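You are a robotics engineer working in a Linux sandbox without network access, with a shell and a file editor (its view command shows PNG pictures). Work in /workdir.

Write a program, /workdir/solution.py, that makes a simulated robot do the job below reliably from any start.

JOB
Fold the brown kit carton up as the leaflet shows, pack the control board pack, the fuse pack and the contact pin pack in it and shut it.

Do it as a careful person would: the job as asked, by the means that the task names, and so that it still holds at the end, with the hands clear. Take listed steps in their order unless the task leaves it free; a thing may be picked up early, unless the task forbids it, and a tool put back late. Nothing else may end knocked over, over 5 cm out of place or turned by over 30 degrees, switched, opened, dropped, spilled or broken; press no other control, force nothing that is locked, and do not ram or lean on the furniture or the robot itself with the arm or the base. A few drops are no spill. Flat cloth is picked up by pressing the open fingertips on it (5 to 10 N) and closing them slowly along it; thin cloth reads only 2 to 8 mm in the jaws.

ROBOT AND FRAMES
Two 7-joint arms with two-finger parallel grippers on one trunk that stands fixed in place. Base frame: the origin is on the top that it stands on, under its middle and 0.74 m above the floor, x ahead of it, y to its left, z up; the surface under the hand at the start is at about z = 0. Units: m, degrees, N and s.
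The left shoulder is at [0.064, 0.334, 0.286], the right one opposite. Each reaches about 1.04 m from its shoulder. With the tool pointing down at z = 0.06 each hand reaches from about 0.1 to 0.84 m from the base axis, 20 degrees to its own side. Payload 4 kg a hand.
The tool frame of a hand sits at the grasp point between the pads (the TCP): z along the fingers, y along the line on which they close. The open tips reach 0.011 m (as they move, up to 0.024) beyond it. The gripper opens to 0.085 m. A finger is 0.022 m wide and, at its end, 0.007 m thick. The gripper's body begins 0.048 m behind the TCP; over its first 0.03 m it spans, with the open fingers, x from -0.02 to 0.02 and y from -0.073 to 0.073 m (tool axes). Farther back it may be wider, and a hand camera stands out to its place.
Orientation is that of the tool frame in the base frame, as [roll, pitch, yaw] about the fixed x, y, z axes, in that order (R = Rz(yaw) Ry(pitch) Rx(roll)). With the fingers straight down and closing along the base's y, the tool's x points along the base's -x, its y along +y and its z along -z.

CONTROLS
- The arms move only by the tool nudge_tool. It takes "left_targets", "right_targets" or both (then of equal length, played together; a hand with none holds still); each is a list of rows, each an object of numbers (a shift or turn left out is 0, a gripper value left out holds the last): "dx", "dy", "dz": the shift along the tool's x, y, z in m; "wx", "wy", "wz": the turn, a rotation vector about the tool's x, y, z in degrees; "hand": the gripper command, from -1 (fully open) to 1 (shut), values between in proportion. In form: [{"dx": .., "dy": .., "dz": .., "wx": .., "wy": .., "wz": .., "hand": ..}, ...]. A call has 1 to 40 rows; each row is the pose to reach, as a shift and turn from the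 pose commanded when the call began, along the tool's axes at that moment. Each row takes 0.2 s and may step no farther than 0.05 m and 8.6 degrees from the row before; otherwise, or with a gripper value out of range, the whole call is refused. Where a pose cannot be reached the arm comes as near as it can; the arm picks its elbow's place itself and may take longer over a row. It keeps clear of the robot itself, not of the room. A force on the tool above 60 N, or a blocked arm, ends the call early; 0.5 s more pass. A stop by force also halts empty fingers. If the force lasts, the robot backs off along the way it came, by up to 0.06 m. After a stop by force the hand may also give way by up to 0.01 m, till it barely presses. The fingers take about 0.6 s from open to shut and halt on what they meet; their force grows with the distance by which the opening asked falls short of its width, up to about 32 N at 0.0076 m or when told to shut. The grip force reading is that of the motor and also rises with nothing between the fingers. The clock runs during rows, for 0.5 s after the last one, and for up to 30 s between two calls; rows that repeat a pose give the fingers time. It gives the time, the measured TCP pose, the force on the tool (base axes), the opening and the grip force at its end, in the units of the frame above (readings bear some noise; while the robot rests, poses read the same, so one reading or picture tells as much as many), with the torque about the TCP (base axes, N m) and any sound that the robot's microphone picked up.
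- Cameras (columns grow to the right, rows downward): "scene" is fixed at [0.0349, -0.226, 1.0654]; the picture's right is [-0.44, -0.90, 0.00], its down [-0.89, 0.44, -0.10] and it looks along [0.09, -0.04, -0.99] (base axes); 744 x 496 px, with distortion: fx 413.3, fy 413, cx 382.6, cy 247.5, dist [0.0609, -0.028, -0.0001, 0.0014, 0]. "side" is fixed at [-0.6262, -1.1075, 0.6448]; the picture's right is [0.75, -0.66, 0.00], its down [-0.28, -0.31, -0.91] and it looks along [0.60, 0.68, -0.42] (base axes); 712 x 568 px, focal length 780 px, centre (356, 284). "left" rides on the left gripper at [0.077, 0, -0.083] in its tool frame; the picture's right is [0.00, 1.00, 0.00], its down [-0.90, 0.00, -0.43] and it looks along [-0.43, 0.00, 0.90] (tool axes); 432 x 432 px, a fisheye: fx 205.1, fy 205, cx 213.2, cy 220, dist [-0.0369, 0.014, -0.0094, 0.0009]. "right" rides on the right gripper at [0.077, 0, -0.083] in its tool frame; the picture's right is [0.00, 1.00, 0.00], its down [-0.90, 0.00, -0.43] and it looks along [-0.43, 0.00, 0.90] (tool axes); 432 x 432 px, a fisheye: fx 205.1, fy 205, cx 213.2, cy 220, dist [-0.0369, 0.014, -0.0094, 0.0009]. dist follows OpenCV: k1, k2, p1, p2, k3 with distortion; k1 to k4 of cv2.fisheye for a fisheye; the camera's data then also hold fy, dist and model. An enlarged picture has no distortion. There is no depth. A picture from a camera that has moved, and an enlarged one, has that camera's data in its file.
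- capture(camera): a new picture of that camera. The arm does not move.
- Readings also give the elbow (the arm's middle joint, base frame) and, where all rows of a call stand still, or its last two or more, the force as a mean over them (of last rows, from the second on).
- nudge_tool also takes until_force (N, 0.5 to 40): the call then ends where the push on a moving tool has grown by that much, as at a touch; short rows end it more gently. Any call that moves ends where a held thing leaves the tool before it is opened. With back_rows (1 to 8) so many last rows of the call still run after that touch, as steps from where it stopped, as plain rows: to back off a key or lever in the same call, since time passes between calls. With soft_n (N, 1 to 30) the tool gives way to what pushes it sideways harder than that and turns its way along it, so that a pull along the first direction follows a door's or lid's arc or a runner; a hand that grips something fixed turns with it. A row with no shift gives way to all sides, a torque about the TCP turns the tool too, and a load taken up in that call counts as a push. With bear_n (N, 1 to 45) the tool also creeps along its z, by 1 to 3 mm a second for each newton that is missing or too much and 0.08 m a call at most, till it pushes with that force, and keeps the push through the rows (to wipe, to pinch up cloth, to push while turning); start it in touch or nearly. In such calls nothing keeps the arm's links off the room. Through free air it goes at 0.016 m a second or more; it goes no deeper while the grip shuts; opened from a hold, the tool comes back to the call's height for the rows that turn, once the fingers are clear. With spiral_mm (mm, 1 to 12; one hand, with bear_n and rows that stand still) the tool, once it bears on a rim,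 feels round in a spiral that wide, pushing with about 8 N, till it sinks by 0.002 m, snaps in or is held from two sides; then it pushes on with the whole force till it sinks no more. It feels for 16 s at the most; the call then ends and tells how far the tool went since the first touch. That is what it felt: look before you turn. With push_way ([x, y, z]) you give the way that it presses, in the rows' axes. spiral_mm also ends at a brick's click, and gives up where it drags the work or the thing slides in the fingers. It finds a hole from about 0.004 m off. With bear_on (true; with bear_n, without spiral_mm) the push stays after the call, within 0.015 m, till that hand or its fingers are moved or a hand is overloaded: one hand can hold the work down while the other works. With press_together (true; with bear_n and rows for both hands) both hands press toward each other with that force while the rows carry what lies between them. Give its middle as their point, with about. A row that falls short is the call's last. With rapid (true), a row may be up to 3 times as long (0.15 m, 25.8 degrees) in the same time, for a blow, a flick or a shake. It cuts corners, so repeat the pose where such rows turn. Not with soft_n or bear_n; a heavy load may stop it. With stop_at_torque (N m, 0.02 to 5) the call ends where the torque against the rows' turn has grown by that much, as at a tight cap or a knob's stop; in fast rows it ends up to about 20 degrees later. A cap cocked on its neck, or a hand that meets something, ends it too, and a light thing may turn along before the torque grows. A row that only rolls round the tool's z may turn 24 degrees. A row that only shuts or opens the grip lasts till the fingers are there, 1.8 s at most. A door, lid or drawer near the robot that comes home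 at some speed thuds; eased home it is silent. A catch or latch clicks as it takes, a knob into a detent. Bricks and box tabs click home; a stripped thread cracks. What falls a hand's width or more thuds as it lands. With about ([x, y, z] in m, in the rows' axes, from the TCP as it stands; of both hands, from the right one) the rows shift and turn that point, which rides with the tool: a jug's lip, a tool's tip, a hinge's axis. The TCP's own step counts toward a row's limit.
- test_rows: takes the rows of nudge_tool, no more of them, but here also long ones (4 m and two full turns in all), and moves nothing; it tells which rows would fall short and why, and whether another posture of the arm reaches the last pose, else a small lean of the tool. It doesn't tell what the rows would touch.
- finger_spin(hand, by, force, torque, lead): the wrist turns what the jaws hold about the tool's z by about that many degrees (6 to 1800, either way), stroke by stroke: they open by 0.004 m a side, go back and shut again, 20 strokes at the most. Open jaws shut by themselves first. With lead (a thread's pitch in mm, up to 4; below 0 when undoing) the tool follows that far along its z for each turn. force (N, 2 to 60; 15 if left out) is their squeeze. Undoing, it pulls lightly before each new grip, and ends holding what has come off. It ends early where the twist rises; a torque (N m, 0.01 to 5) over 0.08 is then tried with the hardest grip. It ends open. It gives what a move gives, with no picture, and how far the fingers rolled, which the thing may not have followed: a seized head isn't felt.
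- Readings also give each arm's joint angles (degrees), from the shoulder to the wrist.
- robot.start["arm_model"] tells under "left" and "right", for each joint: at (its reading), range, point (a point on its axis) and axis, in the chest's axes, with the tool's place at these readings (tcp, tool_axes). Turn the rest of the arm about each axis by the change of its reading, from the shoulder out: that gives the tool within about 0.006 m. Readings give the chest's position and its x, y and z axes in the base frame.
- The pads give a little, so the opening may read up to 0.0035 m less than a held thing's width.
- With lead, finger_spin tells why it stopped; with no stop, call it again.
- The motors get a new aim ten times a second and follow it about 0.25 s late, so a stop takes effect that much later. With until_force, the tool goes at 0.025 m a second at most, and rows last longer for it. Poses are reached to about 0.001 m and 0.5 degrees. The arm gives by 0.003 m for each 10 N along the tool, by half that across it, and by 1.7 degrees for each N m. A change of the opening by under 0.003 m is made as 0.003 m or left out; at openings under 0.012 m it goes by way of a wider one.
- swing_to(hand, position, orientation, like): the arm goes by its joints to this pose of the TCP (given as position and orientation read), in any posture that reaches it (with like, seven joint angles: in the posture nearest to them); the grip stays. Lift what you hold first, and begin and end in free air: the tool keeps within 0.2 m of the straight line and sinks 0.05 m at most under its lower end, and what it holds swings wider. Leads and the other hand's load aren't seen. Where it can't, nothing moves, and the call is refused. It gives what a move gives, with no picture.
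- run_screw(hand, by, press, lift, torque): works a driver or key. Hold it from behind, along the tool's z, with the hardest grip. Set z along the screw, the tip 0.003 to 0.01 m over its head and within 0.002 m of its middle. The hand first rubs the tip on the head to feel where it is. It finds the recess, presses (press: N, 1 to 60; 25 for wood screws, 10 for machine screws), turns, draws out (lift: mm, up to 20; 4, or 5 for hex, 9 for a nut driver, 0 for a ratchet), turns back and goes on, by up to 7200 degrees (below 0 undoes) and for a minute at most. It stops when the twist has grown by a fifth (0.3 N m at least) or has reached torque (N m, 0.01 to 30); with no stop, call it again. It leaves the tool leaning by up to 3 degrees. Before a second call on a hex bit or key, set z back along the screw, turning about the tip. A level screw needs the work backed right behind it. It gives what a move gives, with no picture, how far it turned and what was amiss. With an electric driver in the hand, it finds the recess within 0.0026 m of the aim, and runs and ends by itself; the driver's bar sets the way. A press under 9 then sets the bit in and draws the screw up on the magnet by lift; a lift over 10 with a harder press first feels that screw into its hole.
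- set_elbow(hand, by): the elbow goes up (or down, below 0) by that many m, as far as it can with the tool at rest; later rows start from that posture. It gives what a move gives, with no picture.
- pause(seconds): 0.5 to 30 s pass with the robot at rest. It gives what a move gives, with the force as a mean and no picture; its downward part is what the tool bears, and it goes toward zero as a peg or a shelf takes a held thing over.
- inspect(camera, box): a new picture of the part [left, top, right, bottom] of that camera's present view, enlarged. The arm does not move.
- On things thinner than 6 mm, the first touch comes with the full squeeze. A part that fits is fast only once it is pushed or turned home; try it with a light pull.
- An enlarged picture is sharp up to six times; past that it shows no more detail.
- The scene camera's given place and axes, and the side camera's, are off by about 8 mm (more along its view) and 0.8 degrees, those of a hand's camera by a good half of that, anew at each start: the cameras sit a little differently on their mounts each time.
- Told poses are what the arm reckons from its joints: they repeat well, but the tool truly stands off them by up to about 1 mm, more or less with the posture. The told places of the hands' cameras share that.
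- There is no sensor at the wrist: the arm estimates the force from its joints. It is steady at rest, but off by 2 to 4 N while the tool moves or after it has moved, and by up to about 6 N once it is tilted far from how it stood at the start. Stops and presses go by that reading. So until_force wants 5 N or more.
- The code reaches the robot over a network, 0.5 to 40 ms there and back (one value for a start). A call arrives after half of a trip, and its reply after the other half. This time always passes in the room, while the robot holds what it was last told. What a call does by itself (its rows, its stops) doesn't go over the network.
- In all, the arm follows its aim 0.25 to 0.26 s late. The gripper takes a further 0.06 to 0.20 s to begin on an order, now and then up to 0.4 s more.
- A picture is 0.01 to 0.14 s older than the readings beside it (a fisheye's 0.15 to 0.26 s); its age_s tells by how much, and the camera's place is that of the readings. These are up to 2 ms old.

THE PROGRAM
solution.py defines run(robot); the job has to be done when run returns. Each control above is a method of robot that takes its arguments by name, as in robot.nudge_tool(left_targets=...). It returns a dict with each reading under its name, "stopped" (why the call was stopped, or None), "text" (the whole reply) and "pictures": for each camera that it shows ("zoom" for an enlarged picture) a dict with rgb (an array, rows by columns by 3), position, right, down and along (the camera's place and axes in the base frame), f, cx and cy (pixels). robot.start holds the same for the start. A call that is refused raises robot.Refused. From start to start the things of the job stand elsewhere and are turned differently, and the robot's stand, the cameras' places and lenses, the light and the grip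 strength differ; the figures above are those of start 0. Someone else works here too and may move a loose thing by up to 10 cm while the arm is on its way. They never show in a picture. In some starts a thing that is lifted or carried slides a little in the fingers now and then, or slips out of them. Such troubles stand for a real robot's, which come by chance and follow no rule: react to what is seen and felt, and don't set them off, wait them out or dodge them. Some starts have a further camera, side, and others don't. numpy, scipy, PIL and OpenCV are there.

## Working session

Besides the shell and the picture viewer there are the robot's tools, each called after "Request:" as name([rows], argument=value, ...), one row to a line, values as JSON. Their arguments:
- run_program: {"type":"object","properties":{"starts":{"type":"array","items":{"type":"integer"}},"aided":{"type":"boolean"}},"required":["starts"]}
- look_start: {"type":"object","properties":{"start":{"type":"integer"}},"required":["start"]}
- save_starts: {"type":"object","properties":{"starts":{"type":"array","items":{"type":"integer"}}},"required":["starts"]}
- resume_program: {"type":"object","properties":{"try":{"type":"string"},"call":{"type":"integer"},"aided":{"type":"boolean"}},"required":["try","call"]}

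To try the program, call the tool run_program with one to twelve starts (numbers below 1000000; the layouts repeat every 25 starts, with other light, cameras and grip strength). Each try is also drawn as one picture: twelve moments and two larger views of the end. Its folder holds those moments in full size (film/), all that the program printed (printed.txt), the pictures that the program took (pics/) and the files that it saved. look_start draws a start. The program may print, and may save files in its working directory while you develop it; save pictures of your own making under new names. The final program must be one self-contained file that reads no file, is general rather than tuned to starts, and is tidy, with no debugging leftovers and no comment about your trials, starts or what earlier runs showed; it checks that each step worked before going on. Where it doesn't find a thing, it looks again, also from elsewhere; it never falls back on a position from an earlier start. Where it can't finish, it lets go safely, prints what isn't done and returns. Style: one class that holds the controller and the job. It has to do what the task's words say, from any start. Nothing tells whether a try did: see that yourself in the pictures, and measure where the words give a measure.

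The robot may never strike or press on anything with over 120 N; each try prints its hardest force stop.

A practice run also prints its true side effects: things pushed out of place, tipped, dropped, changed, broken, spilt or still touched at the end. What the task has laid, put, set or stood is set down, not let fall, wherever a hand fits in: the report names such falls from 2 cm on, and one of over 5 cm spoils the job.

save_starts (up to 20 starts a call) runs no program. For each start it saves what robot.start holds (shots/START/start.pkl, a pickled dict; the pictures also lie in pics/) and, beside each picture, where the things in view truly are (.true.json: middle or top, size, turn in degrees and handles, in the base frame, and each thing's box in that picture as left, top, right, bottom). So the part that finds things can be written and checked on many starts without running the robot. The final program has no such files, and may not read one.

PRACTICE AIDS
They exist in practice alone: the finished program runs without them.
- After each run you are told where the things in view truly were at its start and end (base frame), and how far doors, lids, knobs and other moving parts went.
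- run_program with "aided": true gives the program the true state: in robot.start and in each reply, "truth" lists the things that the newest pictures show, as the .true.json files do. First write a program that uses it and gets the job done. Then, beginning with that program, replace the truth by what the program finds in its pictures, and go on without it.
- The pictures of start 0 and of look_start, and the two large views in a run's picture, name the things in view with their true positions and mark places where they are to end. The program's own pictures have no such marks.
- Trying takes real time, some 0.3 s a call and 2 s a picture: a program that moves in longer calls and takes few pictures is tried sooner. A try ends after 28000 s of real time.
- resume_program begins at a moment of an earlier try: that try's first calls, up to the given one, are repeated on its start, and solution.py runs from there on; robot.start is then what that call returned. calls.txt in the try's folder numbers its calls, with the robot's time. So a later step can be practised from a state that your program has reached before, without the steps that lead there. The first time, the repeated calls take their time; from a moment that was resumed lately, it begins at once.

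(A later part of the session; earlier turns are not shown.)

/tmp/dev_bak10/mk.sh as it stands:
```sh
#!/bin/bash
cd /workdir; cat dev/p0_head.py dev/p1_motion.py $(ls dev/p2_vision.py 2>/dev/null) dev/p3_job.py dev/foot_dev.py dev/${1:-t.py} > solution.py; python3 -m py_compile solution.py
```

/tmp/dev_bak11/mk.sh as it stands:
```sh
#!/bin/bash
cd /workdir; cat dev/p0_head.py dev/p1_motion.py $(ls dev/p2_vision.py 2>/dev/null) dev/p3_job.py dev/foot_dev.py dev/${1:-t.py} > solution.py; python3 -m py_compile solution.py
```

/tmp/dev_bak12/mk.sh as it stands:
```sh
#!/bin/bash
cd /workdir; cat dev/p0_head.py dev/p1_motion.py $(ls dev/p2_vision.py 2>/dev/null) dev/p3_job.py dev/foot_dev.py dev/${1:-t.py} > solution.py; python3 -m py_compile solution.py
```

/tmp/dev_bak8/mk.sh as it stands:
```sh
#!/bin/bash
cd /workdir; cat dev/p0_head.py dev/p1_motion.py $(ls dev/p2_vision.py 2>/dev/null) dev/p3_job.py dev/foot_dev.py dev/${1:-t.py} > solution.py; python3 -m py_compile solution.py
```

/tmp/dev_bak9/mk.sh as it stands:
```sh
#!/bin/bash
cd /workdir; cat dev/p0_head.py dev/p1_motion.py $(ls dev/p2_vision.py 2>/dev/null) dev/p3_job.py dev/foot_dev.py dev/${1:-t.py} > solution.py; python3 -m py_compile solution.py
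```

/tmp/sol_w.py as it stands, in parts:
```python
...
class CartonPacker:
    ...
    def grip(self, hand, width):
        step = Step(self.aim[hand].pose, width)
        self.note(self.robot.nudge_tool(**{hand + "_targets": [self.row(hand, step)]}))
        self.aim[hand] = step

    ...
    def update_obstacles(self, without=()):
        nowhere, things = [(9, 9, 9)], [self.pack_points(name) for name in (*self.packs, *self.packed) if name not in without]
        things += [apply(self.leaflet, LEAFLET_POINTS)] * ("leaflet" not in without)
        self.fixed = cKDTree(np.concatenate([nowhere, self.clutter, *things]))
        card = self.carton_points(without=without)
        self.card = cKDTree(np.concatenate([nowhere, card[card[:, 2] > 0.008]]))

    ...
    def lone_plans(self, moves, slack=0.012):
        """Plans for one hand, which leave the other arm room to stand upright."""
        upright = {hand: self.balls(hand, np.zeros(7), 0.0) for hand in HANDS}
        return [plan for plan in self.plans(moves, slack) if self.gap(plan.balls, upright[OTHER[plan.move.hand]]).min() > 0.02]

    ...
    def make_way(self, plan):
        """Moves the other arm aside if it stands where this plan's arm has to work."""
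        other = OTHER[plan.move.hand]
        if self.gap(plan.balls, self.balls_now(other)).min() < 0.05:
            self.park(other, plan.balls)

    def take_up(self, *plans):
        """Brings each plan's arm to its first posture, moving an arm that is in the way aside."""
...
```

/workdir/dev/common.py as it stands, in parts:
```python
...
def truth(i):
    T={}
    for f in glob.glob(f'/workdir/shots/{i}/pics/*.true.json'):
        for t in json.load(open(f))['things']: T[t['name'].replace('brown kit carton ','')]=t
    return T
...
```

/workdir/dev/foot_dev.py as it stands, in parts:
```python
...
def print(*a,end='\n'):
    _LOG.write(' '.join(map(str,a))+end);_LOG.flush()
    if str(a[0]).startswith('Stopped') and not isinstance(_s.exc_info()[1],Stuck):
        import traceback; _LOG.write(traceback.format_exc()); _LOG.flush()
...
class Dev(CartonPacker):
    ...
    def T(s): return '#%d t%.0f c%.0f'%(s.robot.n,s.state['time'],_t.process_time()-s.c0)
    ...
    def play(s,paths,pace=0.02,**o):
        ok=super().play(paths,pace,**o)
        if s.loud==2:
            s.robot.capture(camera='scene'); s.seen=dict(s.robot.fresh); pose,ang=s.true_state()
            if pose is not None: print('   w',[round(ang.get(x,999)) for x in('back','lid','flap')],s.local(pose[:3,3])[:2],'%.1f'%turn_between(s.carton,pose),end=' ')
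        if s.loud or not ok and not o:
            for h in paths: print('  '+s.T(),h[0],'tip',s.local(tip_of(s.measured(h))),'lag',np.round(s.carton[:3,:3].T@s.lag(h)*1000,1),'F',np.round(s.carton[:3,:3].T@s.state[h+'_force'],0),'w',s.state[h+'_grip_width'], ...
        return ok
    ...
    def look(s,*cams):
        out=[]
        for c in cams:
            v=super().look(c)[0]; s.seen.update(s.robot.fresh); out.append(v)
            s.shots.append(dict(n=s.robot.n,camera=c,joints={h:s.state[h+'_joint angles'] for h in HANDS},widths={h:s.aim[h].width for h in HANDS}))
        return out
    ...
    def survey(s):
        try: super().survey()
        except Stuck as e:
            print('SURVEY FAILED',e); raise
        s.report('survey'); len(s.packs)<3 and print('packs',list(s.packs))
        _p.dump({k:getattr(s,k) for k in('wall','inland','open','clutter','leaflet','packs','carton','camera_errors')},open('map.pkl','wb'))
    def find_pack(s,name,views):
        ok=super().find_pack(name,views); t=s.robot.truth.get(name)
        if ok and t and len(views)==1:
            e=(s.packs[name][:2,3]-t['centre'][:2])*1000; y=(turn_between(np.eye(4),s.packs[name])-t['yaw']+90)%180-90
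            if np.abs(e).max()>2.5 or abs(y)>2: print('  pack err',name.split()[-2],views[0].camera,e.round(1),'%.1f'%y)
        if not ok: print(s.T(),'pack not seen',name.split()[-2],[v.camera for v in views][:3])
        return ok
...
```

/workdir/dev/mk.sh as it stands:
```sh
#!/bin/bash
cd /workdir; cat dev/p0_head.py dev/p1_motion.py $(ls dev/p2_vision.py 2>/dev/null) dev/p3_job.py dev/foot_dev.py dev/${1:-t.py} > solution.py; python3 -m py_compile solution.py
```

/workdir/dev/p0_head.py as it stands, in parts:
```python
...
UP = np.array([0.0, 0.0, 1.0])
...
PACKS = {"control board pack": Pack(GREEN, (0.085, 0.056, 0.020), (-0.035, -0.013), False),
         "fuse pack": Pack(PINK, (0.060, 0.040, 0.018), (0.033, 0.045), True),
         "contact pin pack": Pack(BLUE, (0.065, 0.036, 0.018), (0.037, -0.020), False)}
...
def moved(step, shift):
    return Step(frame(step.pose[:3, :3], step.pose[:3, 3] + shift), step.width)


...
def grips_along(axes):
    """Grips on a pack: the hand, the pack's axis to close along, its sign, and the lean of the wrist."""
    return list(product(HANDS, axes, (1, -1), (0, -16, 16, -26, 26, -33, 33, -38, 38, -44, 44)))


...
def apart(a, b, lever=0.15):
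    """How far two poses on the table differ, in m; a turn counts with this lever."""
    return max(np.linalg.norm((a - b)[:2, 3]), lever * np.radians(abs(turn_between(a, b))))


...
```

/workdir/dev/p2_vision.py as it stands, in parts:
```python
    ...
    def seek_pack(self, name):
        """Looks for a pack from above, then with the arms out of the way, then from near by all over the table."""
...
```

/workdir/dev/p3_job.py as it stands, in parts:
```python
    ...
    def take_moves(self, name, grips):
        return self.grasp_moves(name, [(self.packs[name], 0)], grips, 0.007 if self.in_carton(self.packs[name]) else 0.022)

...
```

```bash
cd /workdir/dev; cat > t6.py <<'EOF'
def trial(d):
    d.survey()
    for name in PACKS:
        if name not in d.packs: d.seek_pack(name)
        axes=[0 if PACKS[name].across else 1]
        for want in (0,33,-33,44):
            d.update_obstacles(without=(name,))
            takes=d.lone_plans(d.take_moves(name,[g for g in grips_along(axes) if g[3]==want]),0.008)
            d.update_obstacles()
            if not takes: continue
            take=takes[0]; grip,seen=take.move.tag; hand=grip[0]
            d.make_way(take); d.take_up(take)
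            ok=d.find_pack(name,d.look(hand)); t=d.robot.truth[name]
            e1=(d.packs[name][:2,3]-t['centre'][:2])*1000
            if not ok or apart(d.packs[name],seen,0.05)>0.012: print('first look moved',name); continue
            above,_,down=d.take_moves(name,[grip])[0].steps
            d.play({hand:[above,moved(down,0.028*UP)]},0.03)
            seen=d.packs[name]; ok=d.find_pack(name,d.look(hand)); t=d.robot.truth[name]
            e2=(d.packs[name][:2,3]-t['centre'][:2])*1000
            print(d.T(),name.split()[-2],grip,'far',e1.round(1),'near',ok,e2.round(1),'apart %.1f'%(1000*apart(d.packs[name],seen,0.03)))
            d.play({hand:[above]},0.03)
EOF
./mk.sh t6.py
```

```text
(no output)
```

Request:
run_program(starts=[118,103,64,81], aided=true)

```text
start 118: the program ran to its end; ended at 229 s after 118 calls; force stops 0; side effects: none; picture: runs/084_start118/film.png
truly, at the start (base frame, m): brown kit carton middle [0.094, 0.144, 0.002], turned 5.0 degrees; control board pack middle [0.048, 0.549, 0.01], turned -45.0 degrees; brown kit carton inside top [0.094, 0.146, 0.003], turned 5.0 degrees; fuse pack middle [0.193, 0.541, 0.009], turned -137.0 degrees; contact pin pack middle [0.08, -0.172, 0.009], turned 133.0 degrees; brown kit carton right front ear middle [0.217, 0.052, 0.002], turned to -0.0 degrees (shut 90.0, open 0.0); brown kit carton right side middle [0.209, 0.154, 0.002], turned to 0.0 degrees (shut 90.0, open 0.0); brown kit carton right back ear middle [0.201, 0.254, 0.002], turned to 0.0 degrees (shut 90.0, open 0.0); brown kit carton wall top middle [0.104, 0.016, 0.002], turned to -0.0 degrees (shut 90.0, open 0.0); brown kit carton front wall middle [0.102, 0.044, 0.002], turned to -0.0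 degrees (shut 90.0, open 0.0); brown kit carton inner wall middle [0.107, -0.01, 0.002], turned to 0.0 degrees (shut 90.0, open 0.0); brown kit carton right lid wing middle [0.182, 0.351, 0.002], turned to 0.0 degrees (shut 90.0, open 0.0); brown kit carton back wall middle [0.086, 0.245, 0.002], turned to -0.0 degrees (shut 90.0, open 0.0)
truly, at the end (base frame, m): brown kit carton middle [0.094, 0.144, 0.002], turned 5.0 degrees; control board pack middle [0.048, 0.549, 0.01], turned -45.0 degrees; brown kit carton inside top [0.094, 0.146, 0.003], turned 5.0 degrees; fuse pack middle [0.193, 0.541, 0.009], turned -137.0 degrees; contact pin pack middle [0.08, -0.172, 0.009], turned 133.0 degrees; brown kit carton inner wall middle [0.107, -0.01, 0.002], turned to 0.0 degrees (shut 90.0, open 0.0); brown kit carton wall top middle [0.104, 0.016, 0.002], turned to -0.0 degrees (shut 90.0, open 0.0); brown kit carton front wall middle [0.102, 0.044, 0.002], turned to -0.0 degrees (shut 90.0, open 0.0); brown kit carton left front ear middle [-0.013, 0.033, 0.002], turned to -0.0 degrees (shut 90.0, open 0.0); brown kit carton right front ear middle [0.217, 0.052, 0.002], turned to -0.0 degrees (shut 90.0, open 0.0); brown kit carton left side middle [-0.021, 0.135, 0.002], turned to 0.0 degrees (shut 90.0, open 0.0); brown kit carton right side middle [0.209, 0.154, 0.002], turned to 0.0 degrees (shut 90.0, open 0.0); clipboard middle [-0.26, -0.23, 0.009], turned 93.0 degrees; brown kit carton back wall middle [0.086, 0.245, 0.002], turned to -0.0 degrees (shut 90.0, open 0.0)
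truly, parts that move: brown kit carton right front ear turns from 90 (shut) to 0 (open) degrees: -0 at the start, -0 to -0 on the way, -0 at the end; brown kit carton right side turns from 90 (shut) to 0 (open) degrees: 0 at the start, 0 to 0 on the way, 0 at the end; brown kit carton right back ear turns from 90 (shut) to 0 (open) degrees: 0 at the start, 0 to 0 on the way, 0 at the end; brown kit carton wall top turns from 90 (shut) to 0 (open) degrees: -0 at the start, -0 to -0 on the way, -0 at the end; brown kit carton front wall turns from 90 (shut) to 0 (open) degrees: -0 at the start, -0 to -0 on the way, -0 at the end; brown kit carton inner wall turns from 90 (shut) to 0 (open) degrees: 0 at the start, 0 to 0 on the way, 0 at the end; brown kit carton right lid wing turns from 90 (shut) to 0 (open) degrees: 0 at the start, 0 to 0 on the way, 0 at the end; brown kit carton back wall turns from 90 (shut) to 0 (open) degrees: -0 at the start, -0 to -0 on the way, -0 at the end

start 103: the program ran to its end; ended at 288 s after 164 calls; force stops 0; side effects: none; picture: runs/084_start103/film.png
truly, at the start (base frame, m): brown kit carton middle [0.081, 0.158, 0.002], turned -11.0 degrees; control board pack middle [0.25, 0.544, 0.01], turned 97.0 degrees; brown kit carton inside top [0.082, 0.159, 0.003], turned -11.0 degrees; fuse pack middle [0.115, 0.582, 0.009], turned 85.0 degrees; contact pin pack middle [0.217, -0.206, 0.009], turned 161.0 degrees; brown kit carton right side middle [0.195, 0.135, 0.002], turned to 0.0 degrees (shut 90.0, open 0.0); brown kit carton right front ear middle [0.175, 0.035, 0.002], turned to -0.0 degrees (shut 90.0, open 0.0); brown kit carton right back ear middle [0.214, 0.233, 0.002], turned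 to 0.0 degrees (shut 90.0, open 0.0); brown kit carton front wall middle [0.062, 0.059, 0.002], turned to -0.0 degrees (shut 90.0, open 0.0); brown kit carton right lid wing middle [0.223, 0.333, 0.002], turned to 0.0 degrees (shut 90.0, open 0.0); brown kit carton wall top middle [0.056, 0.032, 0.002], turned to -0.0 degrees (shut 90.0, open 0.0); brown kit carton inner wall middle [0.051, 0.005, 0.002], turned to 0.0 degrees (shut 90.0, open 0.0); brown kit carton lid flap middle [0.137, 0.439, 0.002], turned to 0.0 degrees (shut 90.0, open 0.0); brown kit carton back wall middle [0.101, 0.256, 0.002], turned to -0.0 degrees (shut 90.0, open 0.0)
truly, at the end (base frame, m): brown kit carton middle [0.081, 0.158, 0.002], turned -11.0 degrees; control board pack middle [0.25, 0.544, 0.01], turned 97.0 degrees; brown kit carton inside top [0.082, 0.159, 0.003], turned -11.0 degrees; fuse pack middle [0.115, 0.582, 0.009], turned 85.0 degrees; contact pin pack middle [0.217, -0.206, 0.009], turned 161.0 degrees; brown kit carton right front ear middle [0.175, 0.035, 0.002], turned to -0.0 degrees (shut 90.0, open 0.0); brown kit carton inner wall middle [0.051, 0.005, 0.002], turned to 0.0 degrees (shut 90.0, open 0.0); brown kit carton wall top middle [0.056, 0.032, 0.002], turned to -0.0 degrees (shut 90.0, open 0.0); brown kit carton front wall middle [0.062, 0.059, 0.002], turned to -0.0 degrees (shut 90.0, open 0.0); brown kit carton right side middle [0.195, 0.135, 0.002], turned to 0.0 degrees (shut 90.0, open 0.0); brown kit carton right back ear middle [0.214, 0.233, 0.002], turned to 0.0 degrees (shut 90.0, open 0.0); brown kit carton left front ear middle [-0.052, 0.079, 0.002], turned to -0.0 degrees (shut 90.0, open 0.0); brown kit carton right lid wing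 middle [0.223, 0.333, 0.002], turned to 0.0 degrees (shut 90.0, open 0.0)
truly, parts that move: brown kit carton right side turns from 90 (shut) to 0 (open) degrees: 0 at the start, 0 to 0 on the way, 0 at the end; brown kit carton right front ear turns from 90 (shut) to 0 (open) degrees: -0 at the start, -0 to -0 on the way, -0 at the end; brown kit carton right back ear turns from 90 (shut) to 0 (open) degrees: 0 at the start, 0 to 0 on the way, 0 at the end; brown kit carton front wall turns from 90 (shut) to 0 (open) degrees: -0 at the start, -0 to -0 on the way, -0 at the end; brown kit carton right lid wing turns from 90 (shut) to 0 (open) degrees: 0 at the start, 0 to 0 on the way, 0 at the end; brown kit carton wall top turns from 90 (shut) to 0 (open) degrees: -0 at the start, -0 to -0 on the way, -0 at the end; brown kit carton inner wall turns from 90 (shut) to 0 (open) degrees: 0 at the start, 0 to 0 on the way, 0 at the end; brown kit carton lid flap turns from 90 (shut) to 0 (open) degrees: 0 at the start, 0 to 0 on the way, 0 at the end

start 64: the program ran to its end; ended at 260 s after 171 calls; force stops 0; side effects: none; picture: runs/084_start64/film.png
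truly, at the start (base frame, m): brown kit carton middle [0.109, 0.172, 0.002], turned -14.0 degrees; control board pack middle [0.103, 0.686, 0.01], turned -178.0 degrees; brown kit carton inside top [0.109, 0.174, 0.003], turned -14.0 degrees; fuse pack middle [0.251, 0.509, 0.009], turned 12.0 degrees; contact pin pack middle [0.281, 0.031, 0.009], turned 92.0 degrees; brown kit carton right front ear middle [0.196, 0.045, 0.002], turned to -0.0 degrees (shut 90.0, open 0.0); brown kit carton right side middle [0.221, 0.144, 0.002], turned to 0.0 degrees (shut 90.0, open 0.0); brown kit carton right back ear middle [0.246, 0.241, 0.002], turned to 0.0 degrees (shut 90.0, open 0.0); brown kit carton right lid wing middle [0.26, 0.34, 0.002], turned to 0.0 degrees (shut 90.0, open 0.0); brown kit carton lid flap middle [0.18, 0.451, 0.002], turned to 0.0 degrees (shut 90.0, open 0.0); brown kit carton front wall middle [0.084, 0.075, 0.002], turned to -0.0 degrees (shut 90.0, open 0.0); brown kit carton wall top middle [0.078, 0.048, 0.002], turned to -0.0 degrees (shut 90.0, open 0.0); brown kit carton inner wall middle [0.071, 0.022, 0.002], turned to 0.0 degrees (shut 90.0, open 0.0); brown kit carton lid middle [0.157, 0.363, 0.002], turned to 0.0 degrees (shut 90.0, open 0.0); brown kit carton back wall middle [0.134, 0.27, 0.002], turned to -0.0 degrees (shut 90.0, open 0.0)
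truly, at the end (base frame, m): brown kit carton middle [0.109, 0.172, 0.002], turned -14.0 degrees; control board pack middle [0.103, 0.686, 0.01], turned -178.0 degrees; brown kit carton inside top [0.109, 0.174, 0.003], turned -14.0 degrees; fuse pack middle [0.251, 0.509, 0.009], turned 12.0 degrees; contact pin pack middle [0.281, 0.031, 0.009], turned 92.0 degrees; brown kit carton right front ear middle [0.196, 0.045, 0.002], turned to -0.0 degrees (shut 90.0, open 0.0); brown kit carton right side middle [0.221, 0.144, 0.002], turned to 0.0 degrees (shut 90.0, open 0.0); brown kit carton front wall middle [0.084, 0.075, 0.002], turned to -0.0 degrees (shut 90.0, open 0.0); brown kit carton wall top middle [0.078, 0.048, 0.002], turned to -0.0 degrees (shut 90.0, open 0.0); brown kit carton inner wall middle [0.071, 0.022, 0.002], turned to 0.0 degrees (shut 90.0, open 0.0); brown kit carton right back ear middle [0.246, 0.241, 0.002], turned to 0.0 degrees (shut 90.0, open 0.0); brown kit carton back wall middle [0.134, 0.27, 0.002], turned to -0.0 degrees (shut 90.0, open 0.0); brown kit carton left front ear middle [-0.028, 0.102, 0.002], turned to -0.0 degrees (shut 90.0, open 0.0); brown kit carton right lid wing middle [0.26, 0.34, 0.002], turned to 0.0 degrees (shut 90.0, open 0.0); brown kit carton left side middle [-0.003, 0.201, 0.002], turned to 0.0 degrees (shut 90.0, open 0.0); brown kit carton lid middle [0.157, 0.363, 0.002], turned to 0.0 degrees (shut 90.0, open 0.0)
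truly, parts that move: brown kit carton right front ear turns from 90 (shut) to 0 (open) degrees: -0 at the start, -0 to -0 on the way, -0 at the end; brown kit carton right side turns from 90 (shut) to 0 (open) degrees: 0 at the start, 0 to 0 on the way, 0 at the end; brown kit carton right back ear turns from 90 (shut) to 0 (open) degrees: 0 at the start, 0 to 0 on the way, 0 at the end; brown kit carton right lid wing turns from 90 (shut) to 0 (open) degrees: 0 at the start, 0 to 0 on the way, 0 at the end; brown kit carton lid flap turns from 90 (shut) to 0 (open) degrees: 0 at the start, 0 to 0 on the way, 0 at the end; brown kit carton front wall turns from 90 (shut) to 0 (open) degrees: -0 at the start, -0 to -0 on the way, -0 at the end; brown kit carton wall top turns from 90 (shut) to 0 (open) degrees: -0 at the start, -0 to -0 on the way, -0 at the end; brown kit carton inner wall turns from 90 (shut) to 0 (open) degrees: 0 at the start, 0 to 0 on the way, 0 at the end

start 81: the program ran to its end; ended at 261 s after 140 calls; force stops 0; side effects: none; picture: runs/084_start81/film.png
truly, at the start (base frame, m): brown kit carton middle [0.15, -0.149, 0.002], turned 171.0 degrees; control board pack middle [0.15, -0.666, 0.01], turned -56.0 degrees; brown kit carton inside top [0.15, -0.151, 0.003], turned 171.0 degrees; fuse pack middle [0.079, -0.548, 0.009], turned -89.0 degrees; contact pin pack middle [0.102, 0.176, 0.009], turned -7.0 degrees; leaflet middle [0.465, -0.23, 0.133], turned -90.0 degrees; brown kit carton left front ear middle [0.281, -0.067, 0.002], turned to -0.0 degrees (shut 90.0, open 0.0); clipboard middle [0.46, 0.23, 0.009], turned -87.0 degrees; brown kit carton left side middle [0.264, -0.168, 0.002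], turned to 0.0 degrees (shut 90.0, open 0.0)
truly, at the end (base frame, m): brown kit carton middle [0.15, -0.149, 0.002], turned 171.0 degrees; control board pack middle [0.15, -0.666, 0.01], turned -56.0 degrees; brown kit carton inside top [0.15, -0.151, 0.003], turned 171.0 degrees; fuse pack middle [0.079, -0.548, 0.009], turned -89.0 degrees; contact pin pack middle [0.102, 0.176, 0.009], turned -7.0 degrees; brown kit carton inner wall middle [0.176, 0.004, 0.002], turned to 0.0 degrees (shut 90.0, open 0.0); brown kit carton wall top middle [0.171, -0.023, 0.002], turned to -0.0 degrees (shut 90.0, open 0.0); brown kit carton right front ear middle [0.053, -0.029, 0.002], turned to -0.0 degrees (shut 90.0, open 0.0); brown kit carton front wall middle [0.167, -0.05, 0.002], turned to -0.0 degrees (shut 90.0, open 0.0); brown kit carton left front ear middle [0.281, -0.067, 0.002], turned to -0.0 degrees (shut 90.0, open 0.0); brown kit carton right side middle [0.036, -0.13, 0.002], turned to 0.0 degrees (shut 90.0, open 0.0); clipboard middle [0.46, 0.23, 0.009], turned -87.0 degrees; brown kit carton left side middle [0.264, -0.168, 0.002], turned to 0.0 degrees (shut 90.0, open 0.0); brown kit carton right back ear middle [0.02, -0.229, 0.002], turned to 0.0 degrees (shut 90.0, open 0.0); brown kit carton back wall middle [0.134, -0.249, 0.002], turned to -0.0 degrees (shut 90.0, open 0.0)
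truly, parts that move: brown kit carton left front ear turns from 90 (shut) to 0 (open) degrees: -0 at the start, -0 to -0 on the way, -0 at the end; brown kit carton left side turns from 90 (shut) to 0 (open) degrees: 0 at the start, 0 to 0 on the way, 0 at the end; brown kit carton inner wall turns from 90 (shut) to 0 (open) degrees: 0 at the start, 0 to 0 on the way, 0 at the end; brown kit carton wall top turns from 90 (shut) to 0 (open) degrees: -0 at the start, -0 to -0 on the way, -0 at the end; brown kit carton front wall turns from 90 (shut) to 0 (open) degrees: -0 at the start, -0 to -0 on the way, -0 at the end; brown kit carton left back ear turns from 90 (shut) to 0 (open) degrees: 0 at the start, 0 to 0 on the way, 0 at the end; brown kit carton back wall turns from 90 (shut) to 0 (open) degrees: -0 at the start, -0 to -0 on the way, -0 at the end; brown kit carton left lid wing turns from 90 (shut) to 0 (open) degrees: 0 at the start, 0 to 0 on the way, 0 at the end
```

```bash
cd /workdir/runs; for d in 084_*; do echo == $d; grep -v "pack err" $d/log.txt | cut -c1-170; done
```

```text
== 084_start103
#55 t118 c20  survey [0.081 0.158] -11 err [ 0.7 -0.8] 0.2  shots13
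#62 t131 c20 board ('left', 1, -1, 0) far [-0.  -0.8] near True [-0.2 -0.1] apart 0.7
#69 t146 c20 board ('left', 1, 1, 33) far [ 0.6 -0.9] near True [ 0.6 -0.9] apart 0.4
#76 t160 c20 board ('left', 1, -1, -33) far [ 0.1 -1.4] near True [ 0.2 -1.8] apart 0.4
#86 t173 c21 board ('right', 1, -1, 44) far [1.8 1.5] near True [1.8 1.1] apart 0.4
#97 t188 c21 fuse ('left', 0, 1, 0) far [-0.7 -0.7] near True [ 0.5 -0.2] apart 1.5
#105 t197 c21 fuse ('left', 0, 1, 33) far [-0.1 -0.7] near True [-0.1 -0.7] apart 0.2
#114 t210 c21 fuse ('left', 0, 1, -33) far [ 0.3 -0.7] near True [-2.  -0.9] apart 2.3
#121 t225 c22 fuse ('left', 0, -1, 44) far [0.1 0.1] near True [ 0.7 -0. ] apart 1.2
#135 t246 c22 pin ('left', 1, -1, 0) far [ 0.5 -1.4] near True [ 0.4 -0.9] apart 0.6
#145 t259 c22 pin ('left', 1, -1, 33) far [-0.2 -1. ] near True [-0.2 -0.9] apart 0.4
#156 t273 c23 pin ('right', 1, 1, -33) far [ 0.5 -0.4] near True [-0.2 -0.2] apart 0.7
#163 t287 c23 pin ('right', 1, -1, 44) far [ 0.  -0.7] near True [ 0.6 -0.2] apart 0.8
#164 t288 c23 END
== 084_start118
#59 t122 c19  survey [0.094 0.144] 5 err [-0.5  0.2] 0.2  shots13
#68 t145 c19 board ('left', 1, 1, 33) far [-0.5  0.3] near True [ 0.  -0.2] apart 0.7
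#75 t159 c20 board ('left', 1, -1, -33) far [-0.5 -0.9] near True [ 0.5 -1.6] apart 1.2
#82 t173 c20 board ('left', 1, 1, 44) far [-0.5 -0.1] near True [ 0.1 -0.2] apart 0.6
#90 t180 c20 fuse ('left', 0, -1, 33) far [-0.5  0.9] near True [-0.6  0.9] apart 0.3
#97 t194 c20 fuse ('left', 0, 1, -33) far [-0.8 -0.8] near True [-0.4 -1. ] apart 0.7
#104 t208 c20 fuse ('left', 0, -1, 44) far [-0.5  0.4] near True [-0.7  0.4] apart 0.4
#117 t227 c21 pin ('left', 1, -1, 0) far [-1.1  0.1] near True [-1.2 -0.5] apart 0.6
#118 t229 c21 END
== 084_start64
#56 t107 c20  survey [0.109 0.172] -14 err [0.1 0.3] 0.1  shots13
#64 t119 c21 board ('left', 1, 1, 0) far [0.8 0.3] near True [0.6 0.8] apart 0.5
#71 t126 c21 board ('left', 1, 1, 33) far [0.2 0.3] near True [0.3 1. ] apart 0.7
#80 t137 c21 board ('left', 1, 1, -33) far [1.3 0.8] near True [1.5 0.5] apart 0.3
#89 t149 c21 board ('left', 1, 1, 44) far [-0.5  1. ] near True [0.1 1. ] apart 0.5
#97 t159 c22 fuse ('left', 0, 1, 0) far [ 0.4 -0.1] near True [ 0.  -0.4] apart 0.6
#109 t177 c22 fuse ('right', 0, 1, 33) far [-0.2  1.6] near True [0.1 1.6] apart 0.3
#118 t188 c22 fuse ('left', 0, 1, -33) far [-0.2 -1. ] near True [ 0.5 -0.8] apart 0.8
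#127 t200 c22 fuse ('right', 0, 1, 44) far [-0.2  2.3] near True [0.  1.9] apart 0.4
#136 t209 c23 pin ('right', 1, -1, 0) far [0.4 1.1] near True [1.  0.8] apart 0.7
#148 t228 c23 pin ('left', 1, -1, 33) far [1.  0.6] near True [1.5 0.2] apart 0.6
#159 t243 c23 pin ('right', 1, -1, -33) far [0.3 0.3] near True [ 1.  -0.4] apart 1.0
#170 t258 c23 pin ('left', 1, -1, 44) far [1.2 0.6] near True [1.5 0.7] apart 0.3
#171 t260 c23 END
== 084_start81
#51 t102 c20  survey [ 0.15  -0.149] -9 err [-0.1 -0.2] -0.3  shots13
#59 t114 c20 board ('right', 1, 1, 0) far [ 0.1 -0.8] near True [-0.2 -1.3] apart 0.5
#66 t129 c21 board ('right', 1, -1, 33) far [ 0.  -0.7] near True [-0.5 -0.9] apart 0.5
#73 t143 c21 board ('right', 1, 1, -33) far [-0.7  0.5] near True [-1.2  1. ] apart 0.7
#80 t157 c21 board ('right', 1, -1, 44) far [-0.5 -0.2] near True [-0.5 -0.2] apart 0.2
#89 t166 c21 fuse ('right', 0, 1, 33) far [-0.2 -0.7] near True [-0.2 -1.2] apart 0.5
#96 t180 c22 fuse ('right', 0, -1, -33) far [-1.4 -0.6] near True [-2.1 -0.9] apart 0.7
#103 t195 c22 fuse ('right', 0, 1, 44) far [-0.4 -0.9] near True [-0.6 -1.1] apart 0.5
#115 t211 c22 pin ('right', 1, -1, 0) far [ 0.1 -0.5] near True [ 0.1 -0.5] apart 0.0
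#123 t228 c23 pin ('right', 1, 1, 33) far [-0.7 -1. ] near True [-0.2 -1. ] apart 0.5
#131 t243 c23 pin ('right', 1, -1, -33) far [-1.3 -0.4] near True [-1.9 -0.4] apart 0.6
#139 t259 c24 pin ('right', 1, 1, 44) far [-0.7 -0.5] near True [-0.7 -0.5] apart 0.2
#140 t261 c24 END
```

```bash
cd /workdir/dev; sed -n 92,420p p1_motion.py
```

```text
    def read_arm(self, hand):
        model, chest = self.robot.start["arm_model"][hand], np.array(self.robot.start["chest position"])
        axes = unit(model["axis"])
        cross = np.array([np.cross(axis, -np.eye(3)) for axis in axes])
        low, high = np.radians(model["range"]).T
        return dict(at=np.radians(model["at"]), low=low, high=high, axes=axes, cross=cross, cross2=cross @ cross,
                    points=np.array(model["point"]) + chest,
                    tool=frame(np.array(model["tool_axes"]).T, np.array(model["tcp"]) + chest))

    def forward(self, hand, joints):
        """The tool's pose, and a point and the axis of each joint, for any array of postures."""
        arm = self.arms[hand]
        change = (joints - arm["at"])[..., None, None]
        turns = np.eye(3) + np.sin(change) * arm["cross"] + (1 - np.cos(change)) * arm["cross2"]
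        shape = joints.shape[:-1]
        axes, shift = np.broadcast_to(np.eye(3), shape + (3, 3)), np.zeros(shape + (3,))
        points, ways = [], []
        for k in range(7):
            points.append(axes @ arm["points"][k] + shift)
            ways.append(axes @ arm["axes"][k])
            axes = axes @ turns[..., k, :, :]
            shift = points[-1] - axes @ arm["points"][k]
        pose = np.zeros(shape + (4, 4))
        pose[..., :3, :] = axes @ arm["tool"][:3]
        pose[..., :3, 3] += shift
        pose[..., 3, 3] = 1
        return pose, np.stack(points, -2), np.stack(ways, -2)

    def inverse(self, hand, joints, goals, rounds):
        """Damped least squares from these postures to these poses: the postures, and what each still misses."""
        arm = self.arms[hand]
        for k in range(rounds + 1):
            pose, points, ways = self.forward(hand, joints)
            spin = np.cross(pose[:, :3, :3], goals[:, :3, :3], axis=1).sum(2) / 2
            miss = np.concatenate([goals[:, :3, 3] - pose[:, :3, 3], 0.3 * spin], axis=1)
            if k == rounds:
                return joints, np.linalg.norm(miss, axis=1)
            effect = np.concatenate([np.cross(ways, pose[:, None, :3, 3] - points), 0.3 * ways], axis=2)
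            change = (effect @ np.linalg.solve(effect.transpose(0, 2, 1) @ effect + 1e-4 * np.eye(6), miss[..., None]))[..., 0]
            change *= np.minimum(1, 0.5 / (np.abs(change).max(axis=1, keepdims=True) + 1e-9))
            joints = np.clip(joints + change, arm["low"], arm["high"])

    def first_guesses(self, hand, poses):
        """For each pose a few elbow-up postures that nearly reach it, worked out for an arm without offsets."""
        def about(axis, angles):
            return Rotation.from_rotvec(angles.reshape(-1, 1) * np.eye(3)[axis]).as_matrix().reshape(*angles.shape, 3, 3)

        upright, points, ways = self.forward(hand, np.zeros(7))
        upper, fore, tool = np.diff([*points[[1, 3, 5], 2], upright[2, 3]])
        signs = np.sign(ways.sum(1))
        target = (poses[:, :3, 3] - tool * poses[:, :3, 2] - (*points[0, :2], points[1, 2]))[:, None]
        elbow = np.arccos(np.clip(((target ** 2).sum(-1) - upper ** 2 - fore ** 2) / (2 * upper * fore), -1, 1))
        elbow, swivel = np.broadcast_arrays(elbow, np.radians([-44, -20, 0, 20, 44]))
        x, y, z = fore * np.sin(elbow) * np.cos(swivel), fore * np.sin(elbow) * np.sin(swivel), upper + fore * np.cos(elbow)
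        slope = np.arccos(np.clip(target[..., 2] / np.hypot(x, z), -1, 1))
        base = np.arctan2(target[..., 1], target[..., 0]) - np.arctan2(y, np.hypot(x, z) * np.sin(slope))
        shoulder = slope - np.arctan2(x, z)
        forearm = about(2, base) @ about(1, shoulder) @ about(2, swivel) @ about(1, elbow)
        rest = np.swapaxes(forearm, -1, -2) @ (poses[:, :3, :3] @ upright[:3, :3].T)[:, None]
        twist = np.arctan(rest[..., 1, 2] / (rest[..., 0, 2] + 1e-9))
        rest = about(2, -twist) @ rest
        joints = np.stack([base, shoulder, swivel, elbow, twist, np.arctan2(rest[..., 0, 2], rest[..., 2, 2]),
                           np.arctan2(rest[..., 1, 0], rest[..., 1, 1])], -1)
        return signs * ((joints + np.pi) % (2 * np.pi) - np.pi)

    # ------------------------------------------------------------------ clearance

    def mount_balls(self):
        """The robot's fixed parts as balls (x, y, z, radius): the camera mast and the feet of the arms."""
        mast = [(0, 0, 0.02, 0.05), (0, 0, 0.045, 0.048), (-0.17, 0, 0.8, 0.11)]
        mast += [(x, 0, 0.095, 0.027) for x in (-0.07, -0.04, 0, 0.025, 0.047)]
        mast += [(-0.26 * (z - 0.1), 0, z, 0.024) for z in np.arange(0.12, 0.75, 0.035)]
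        feet = [(*self.arms[hand]["points"][0, :2], z, 0.066 if z < 0.2 else 0.08) for hand in HANDS for z in np.arange(0.02, 0.31, 0.04)]
        return np.array(mast + feet)

    def carton_points(self, pose=None, without=(), angles=None):
        pose = self.carton if pose is None else pose
        return np.concatenate([apply(pose @ panel_pose(name, angles or self.angles), SURFACES[name])
                               for name in PANELS if name not in without] + [np.zeros((0, 3))])

    def pack_points(self, name):
        pose = self.packs[name] if name in self.packs else self.carton @ self.packed[name]
        return apply(pose, fill(rectangle(*PACKS[name].size), 0.012))

    def update_obstacles(self, without=()):
        nowhere, things = [(9, 9, 9)], [self.pack_points(name) for name in (*self.packs, *self.packed) if name not in without]
        things += [apply(self.leaflet, LEAFLET_POINTS)] * ("leaflet" not in without)
        self.fixed = cKDTree(np.concatenate([nowhere, self.clutter, *things]))
        card = self.carton_points(without=without)
        self.card = cKDTree(np.concatenate([nowhere, card[card[:, 2] > 0.008]]))

    def balls(self, hand, joints, width):
        """Middles of the balls that enclose the arm, for any array of postures."""
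        pose, points, _ = self.forward(hand, joints)
        on_arm = np.stack([(1 - k) * points[..., a, :] + k * points[..., b, :] for a, b, k in ARM_BALLS], -2)
        return np.concatenate([hand_balls(pose, width, self.carrying == hand), on_arm], -2)

    def balls_now(self, hand):
        return self.balls(hand, self.joints(hand), self.aim[hand].width)

    def clearance(self, balls, slack=None, touching=True):
        """Least gap to the room, the carton and the robot's fixed parts.

        With a slack the fingers may touch the table, and unless told otherwise the carton;
        the rest of the hand may then come so much nearer to both.
        """
        flat = balls.reshape(-1, 3)
        shape = balls.shape[:-1]
        card = self.card.query(flat, distance_upper_bound=0.085)[0].reshape(shape) - RADII
        table = balls[..., 2] - RADII
        if slack is not None:
            table[..., FINGER_BALLS] = 1
        if slack and touching:
            card[..., FINGER_BALLS] = 1
        card = np.minimum(card, table) + (slack or 0)
        fixed = np.minimum(self.fixed.query(flat, distance_upper_bound=0.085)[0], self.wall[1] - flat @ self.wall[0]).reshape(shape) - RADII
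        near = flat[:, 0] < 0.21
        square = (flat[near] ** 2).sum(1)[:, None] + (self.mounts[:, :3] ** 2).sum(1) - 2 * flat[near] @ self.mounts[:, :3].T
        mounts = np.full(len(flat), 0.09)
        mounts[near] = (np.sqrt(np.abs(square)) - self.mounts[:, 3]).min(1)
        mounts = mounts.reshape(shape) - RADII
        mounts[..., len(HAND_BALLS)] = 1
        return np.minimum(np.minimum(card, fixed), mounts).min(-1)

    @staticmethod
    def gap(balls, others):
        """Least gap between an arm in any array of postures and all the `others`, which are the other arm's balls."""
        others = np.reshape(others, (-1, len(RADII), 3))
        low, high = balls.reshape(-1, 3).min(0) - 0.2, balls.reshape(-1, 3).max(0) + 0.2
        keep = np.ones(others.shape[:2], bool)
        keep[1:] = (np.diff(np.floor(others / 0.012), axis=0) != 0).any(-1)
        keep &= ((others > low) & (others < high)).all(-1)
        radii, others = np.broadcast_to(KEEP_OFF, keep.shape)[keep].astype(np.float32), others[keep].astype(np.float32)
        flat = balls.reshape(-1, 3).astype(np.float32)
        square = flat @ (-2 * others.T)
        square += (others ** 2).sum(-1)
        square += (flat ** 2).sum(-1)[:, None] + np.float32(1e-6)
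        nearest = (np.sqrt(square, out=square) - radii).min(-1, initial=0.2)
        return (nearest.reshape(balls.shape[:-1]) - KEEP_OFF).min(-1)

    # ------------------------------------------------------------------ planning

    def plans(self, moves, slack=0.012, touching=True, samples=12):
        """Those of the moves that an arm can follow, with a posture for each, the best first."""
        found = []
        for hand in HANDS:
            own = [move for move in moves if move.hand == hand]
            if not own:
                continue
            arm, count = self.arms[hand], min(samples, max(len(move.steps) for move in own))
            picks = [key_steps(move.steps, count) for move in own]
            poses = np.array([[step.pose for step in steps] for steps in picks])
            widths = np.array([[step.width for step in steps] for steps in picks])
            guesses = self.first_guesses(hand, poses[:, 0])
            which = np.repeat(np.arange(len(own)), guesses.shape[1])
            track = guesses.reshape(-1, 1, 7)
            good = ((track > arm["low"]) & (track < arm["high"])).all((1, 2))
            track, which = track[good], which[good]
            for k in range(count):
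                if not len(which):
                    break
                joints, miss = self.inverse(hand, track[:, -1], poses[which, k], 4 if k else 3)
                room = np.minimum(joints - arm["low"], arm["high"] - joints).min(1)
                good = (miss < 0.002) & (room > np.radians(3))
                track, which = np.concatenate([track, joints[:, None]], axis=1)[good], which[good]
            if not len(which):
                continue
            track = track[:, 1:]
            balls = self.balls(hand, track, widths[which])
            free = self.clearance(balls, slack, touching).min(1)
            room = np.degrees(np.minimum(track - arm["low"], arm["high"] - track).min((1, 2)))
            cost = (np.array([own[k].cost for k in which]) + 2 * np.clip(1 - room / 15, 0, 1) ** 2
                    + 3 * np.clip(1 - free / 0.03, 0, 1) ** 2 + 0.15 * np.abs(np.diff(track, axis=1)).max(2).sum(1)
                    + 0.1 * np.abs(track[:, 0] - self.joints(hand)).max(1)
                    + 0.3 * np.abs(track[:, :, 2]).max(1) ** 2 + 0.2 * np.abs(track[:, :, 4]).max(1) ** 2)
            kept = {}
            for k in np.argsort(cost):
                alike = kept.setdefault(which[k], [])
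                if free[k] > 0.003 and len(alike) < 3 and all(np.abs(track[k, 0] - other).max() > 0.3 for other in alike):
                    alike.append(track[k, 0])
                    found.append(Plan(own[which[k]], track[k], balls[k], cost[k]))
        return sorted(found, key=lambda plan: plan.cost)

    def lone_plans(self, moves, slack=0.012):
        """Plans for one hand, which leave the other arm room to stand upright."""
        upright = {hand: self.balls(hand, np.zeros(7), 0.0) for hand in HANDS}
        return [plan for plan in self.plans(moves, slack) if self.gap(plan.balls, upright[OTHER[plan.move.hand]]).min() > 0.02]

    def best_beside(self, plans, hand, others, limit=np.inf):
        """The best of this hand's plans while the other arm takes these postures: (cost, plan)."""
        plans, best = [plan for plan in plans if plan.move.hand == hand], (limit, None)
        for first in range(0, len(plans), 60):
            batch = plans[first:first + 60]
            if batch[0].cost >= best[0]:
                break
            balls = np.array([plan.balls for plan in batch])
            gap = self.gap(balls, others).min(1)
            costs = np.where(gap > 0.012, 3 * np.clip(1 - gap / 0.05, 0, 1) ** 2, np.inf) + [plan.cost for plan in batch]
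            if costs.min() < best[0]:
                best = (costs.min(), batch[int(costs.argmin())])
        return best

    def best_pair(self, firsts, seconds):
        """The best two plans that the two arms can carry out side by side: (cost, first, second)."""
        best = (np.inf, None, None)
        for hand in HANDS:
            for first in [plan for plan in firsts if plan.move.hand == hand][:16]:
                cost, second = self.best_beside(seconds, OTHER[hand], first.balls, best[0] - first.cost)
                if second:
                    best = (cost + first.cost, first, second)
        return best

    def route(self, hand, goal, width, direct, ceiling=None):
        """Postures to swing through to the goal, clear of everything; None if there are none.

        Given a ceiling, the load stays under it, and over places from which it could be picked up again.
        """
        arm, start, others = self.arms[hand], self.joints(hand), self.balls_now(OTHER[hand])

        def free(joints):
            balls = self.balls(hand, joints, width)
            gaps, load = [self.clearance(balls), self.gap(balls, others) - 0.01], balls[..., LOAD_BALLS, :].mean(-2)
            if ceiling:
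                gaps += [self.inland[cells(load)] - 0.005, self.open[cells(load)] - 0.005, ceiling - load[..., 2]]
            return np.stack(gaps, -1)

        def least(joints, end, at_end):
            way = np.abs(joints - end).max(-1, keepdims=True)
            return np.minimum(at_end + 0.3 * way, np.maximum(at_end, 0) + 0.04 * way)

        def clear(a, b):
            joints = a[..., None, :] + np.linspace(0, 1, 17)[:, None] * (b - a)[..., None, :]
            need = np.minimum(0.025, np.minimum(least(joints, start, at_start), least(joints, goal, at_goal)))
            return (free(joints) > need).all((-2, -1))

        at_start, at_goal = free(np.array([start, goal])) - 0.004
        if at_goal[1] < -0.004:
            return None
        if direct and clear(start, goal):
            return [goal]
        trees = [[start]], [[goal]]          # the ways found so far from either end
        between, bias = np.linspace(start, goal, 60), np.array([0, 0.5, 0, 0.3, 0, 0, 0]) * (not ceiling)
        if ceiling:
            between[::3, 1:6], between[1::3, 1:6] = np.radians([(25, 0, 135, 0, 38), (12, 0, 130, 0, 55)])      # the arm drawn in
        for spread in (0.08, 0.15, 0.3) * 5 if ceiling else (0.15, 0.3, 0.5) * 4:
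            seeds = [self.random.choice([way[-1] for way in ways], 40) for ways in trees] + [between]
            vias = np.concatenate(seeds) + spread * (self.random.normal(size=(140, 7)) - bias)
            vias = np.clip(vias, arm["low"] + 0.1, arm["high"] - 0.1)
            vias, links = vias[free(vias).min(-1) > 0.02], []
            for ways in trees if len(vias) else ():
                ends = np.array([way[-1] for way in ways])
                nearest = np.linalg.norm(vias[:, None] - ends, axis=-1).argmin(1)
                links.append({k: [*ways[nearest[k]], vias[k]] for k in np.flatnonzero(clear(ends[nearest], vias))})
                ways += links[-1].values()
            whole = [way[:-1] + links[1][k][::-1] for k, way in links[0].items() if k in links[1]] if links else []
            if whole:
                way = min(whole, key=lambda way: np.abs(np.diff(way, axis=0)).max(1).sum())
                for k in range(len(way) - 2, 0 if direct else 1, -1):
                    way = way[:k] + way[k + int(clear(way[k - 1], way[k + 1])):]
                return way[1:]
        return None

    def travel(self, hand, goal, width=None):
        """Brings the arm to a posture through free air. Tells whether it got there."""
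        width = self.aim[hand].width if width is None else width
        for attempt in range(3):
            if np.abs(goal - self.joints(hand)).max() < 0.02:
                break
            find = partial(self.route, hand, goal, max(width, self.aim[hand].width) if width else 0.0, not attempt)
            route = self.carrying == hand and (find(ceiling=0.2) or find(ceiling=0.32)) or find()
            if route is None:
                return False
            if not width and self.aim[hand].width:
                self.grip(hand, 0.0)
            if all(self.swing_in_parts(hand, joints) for joints in route):
                break
        else:
            return False
        if abs(width - self.aim[hand].width) > 1e-4:
            self.grip(hand, width)
        return True

    def swing_in_parts(self, hand, goal):
        """Short swings keep to the straight way between the postures."""
        start = self.joints(hand)
        parts = int(np.abs((goal - start) * (1, 1, 1, 1, 0.5, 0.7, 0.2)).max() / 0.7) + 1
        return all(self.swing(hand, joints) for joints in np.linspace(start, goal, parts + 1)[1:])

    def park(self, hand, *others):
        """Takes the arm up and out to its own side, clear of the other arm's coming postures."""
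        postures = np.radians([(bearing, shoulder, 0, elbow, 0, 180 - shoulder - elbow, 0)
                               for bearing in (-10, -35, -60, -90, 15) for shoulder, elbow in ((10, 85), (0, 80))])
        postures[:, 6] = self.joints(hand)[6]
        balls = self.balls(hand, postures, self.aim[hand].width)
        room = np.minimum(self.clearance(balls), self.gap(balls, [self.balls_now(OTHER[hand]), *(one for more in others for one in more)]) - 0.05)
        order = np.argsort(np.abs(postures - self.joints(hand)).max(1) + 50 * np.clip(0.03 - room, 0, None))
        return any(self.travel(hand, postures[k]) for k in order[:4])

    def make_way(self, plan):
        """Moves the other arm aside if it stands where this plan's arm has to work."""
        other = OTHER[plan.move.hand]
        if self.gap(plan.balls, self.balls_now(other)).min() < 0.05:
            self.park(other, plan.balls)

    def take_up(self, *plans):
        """Brings each plan's arm to its first posture, moving an arm that is in the way aside."""
        def arrive(plan):
            return self.travel(plan.move.hand, plan.joints[0], plan.move.steps[0].width)

        if all(arrive(plan) for plan in plans) or all(arrive(plan) for plan in plans[::-1]):
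            return
        for plan in plans:
            other = OTHER[plan.move.hand]
            if (not self.pinning or self.pinning[0] != other) and self.park(other, plan.balls[:1]):
                if arrive(plan) and all(arrive(rest) for rest in plans):
                    return
        raise Stuck("an arm finds no free way to its work")
```

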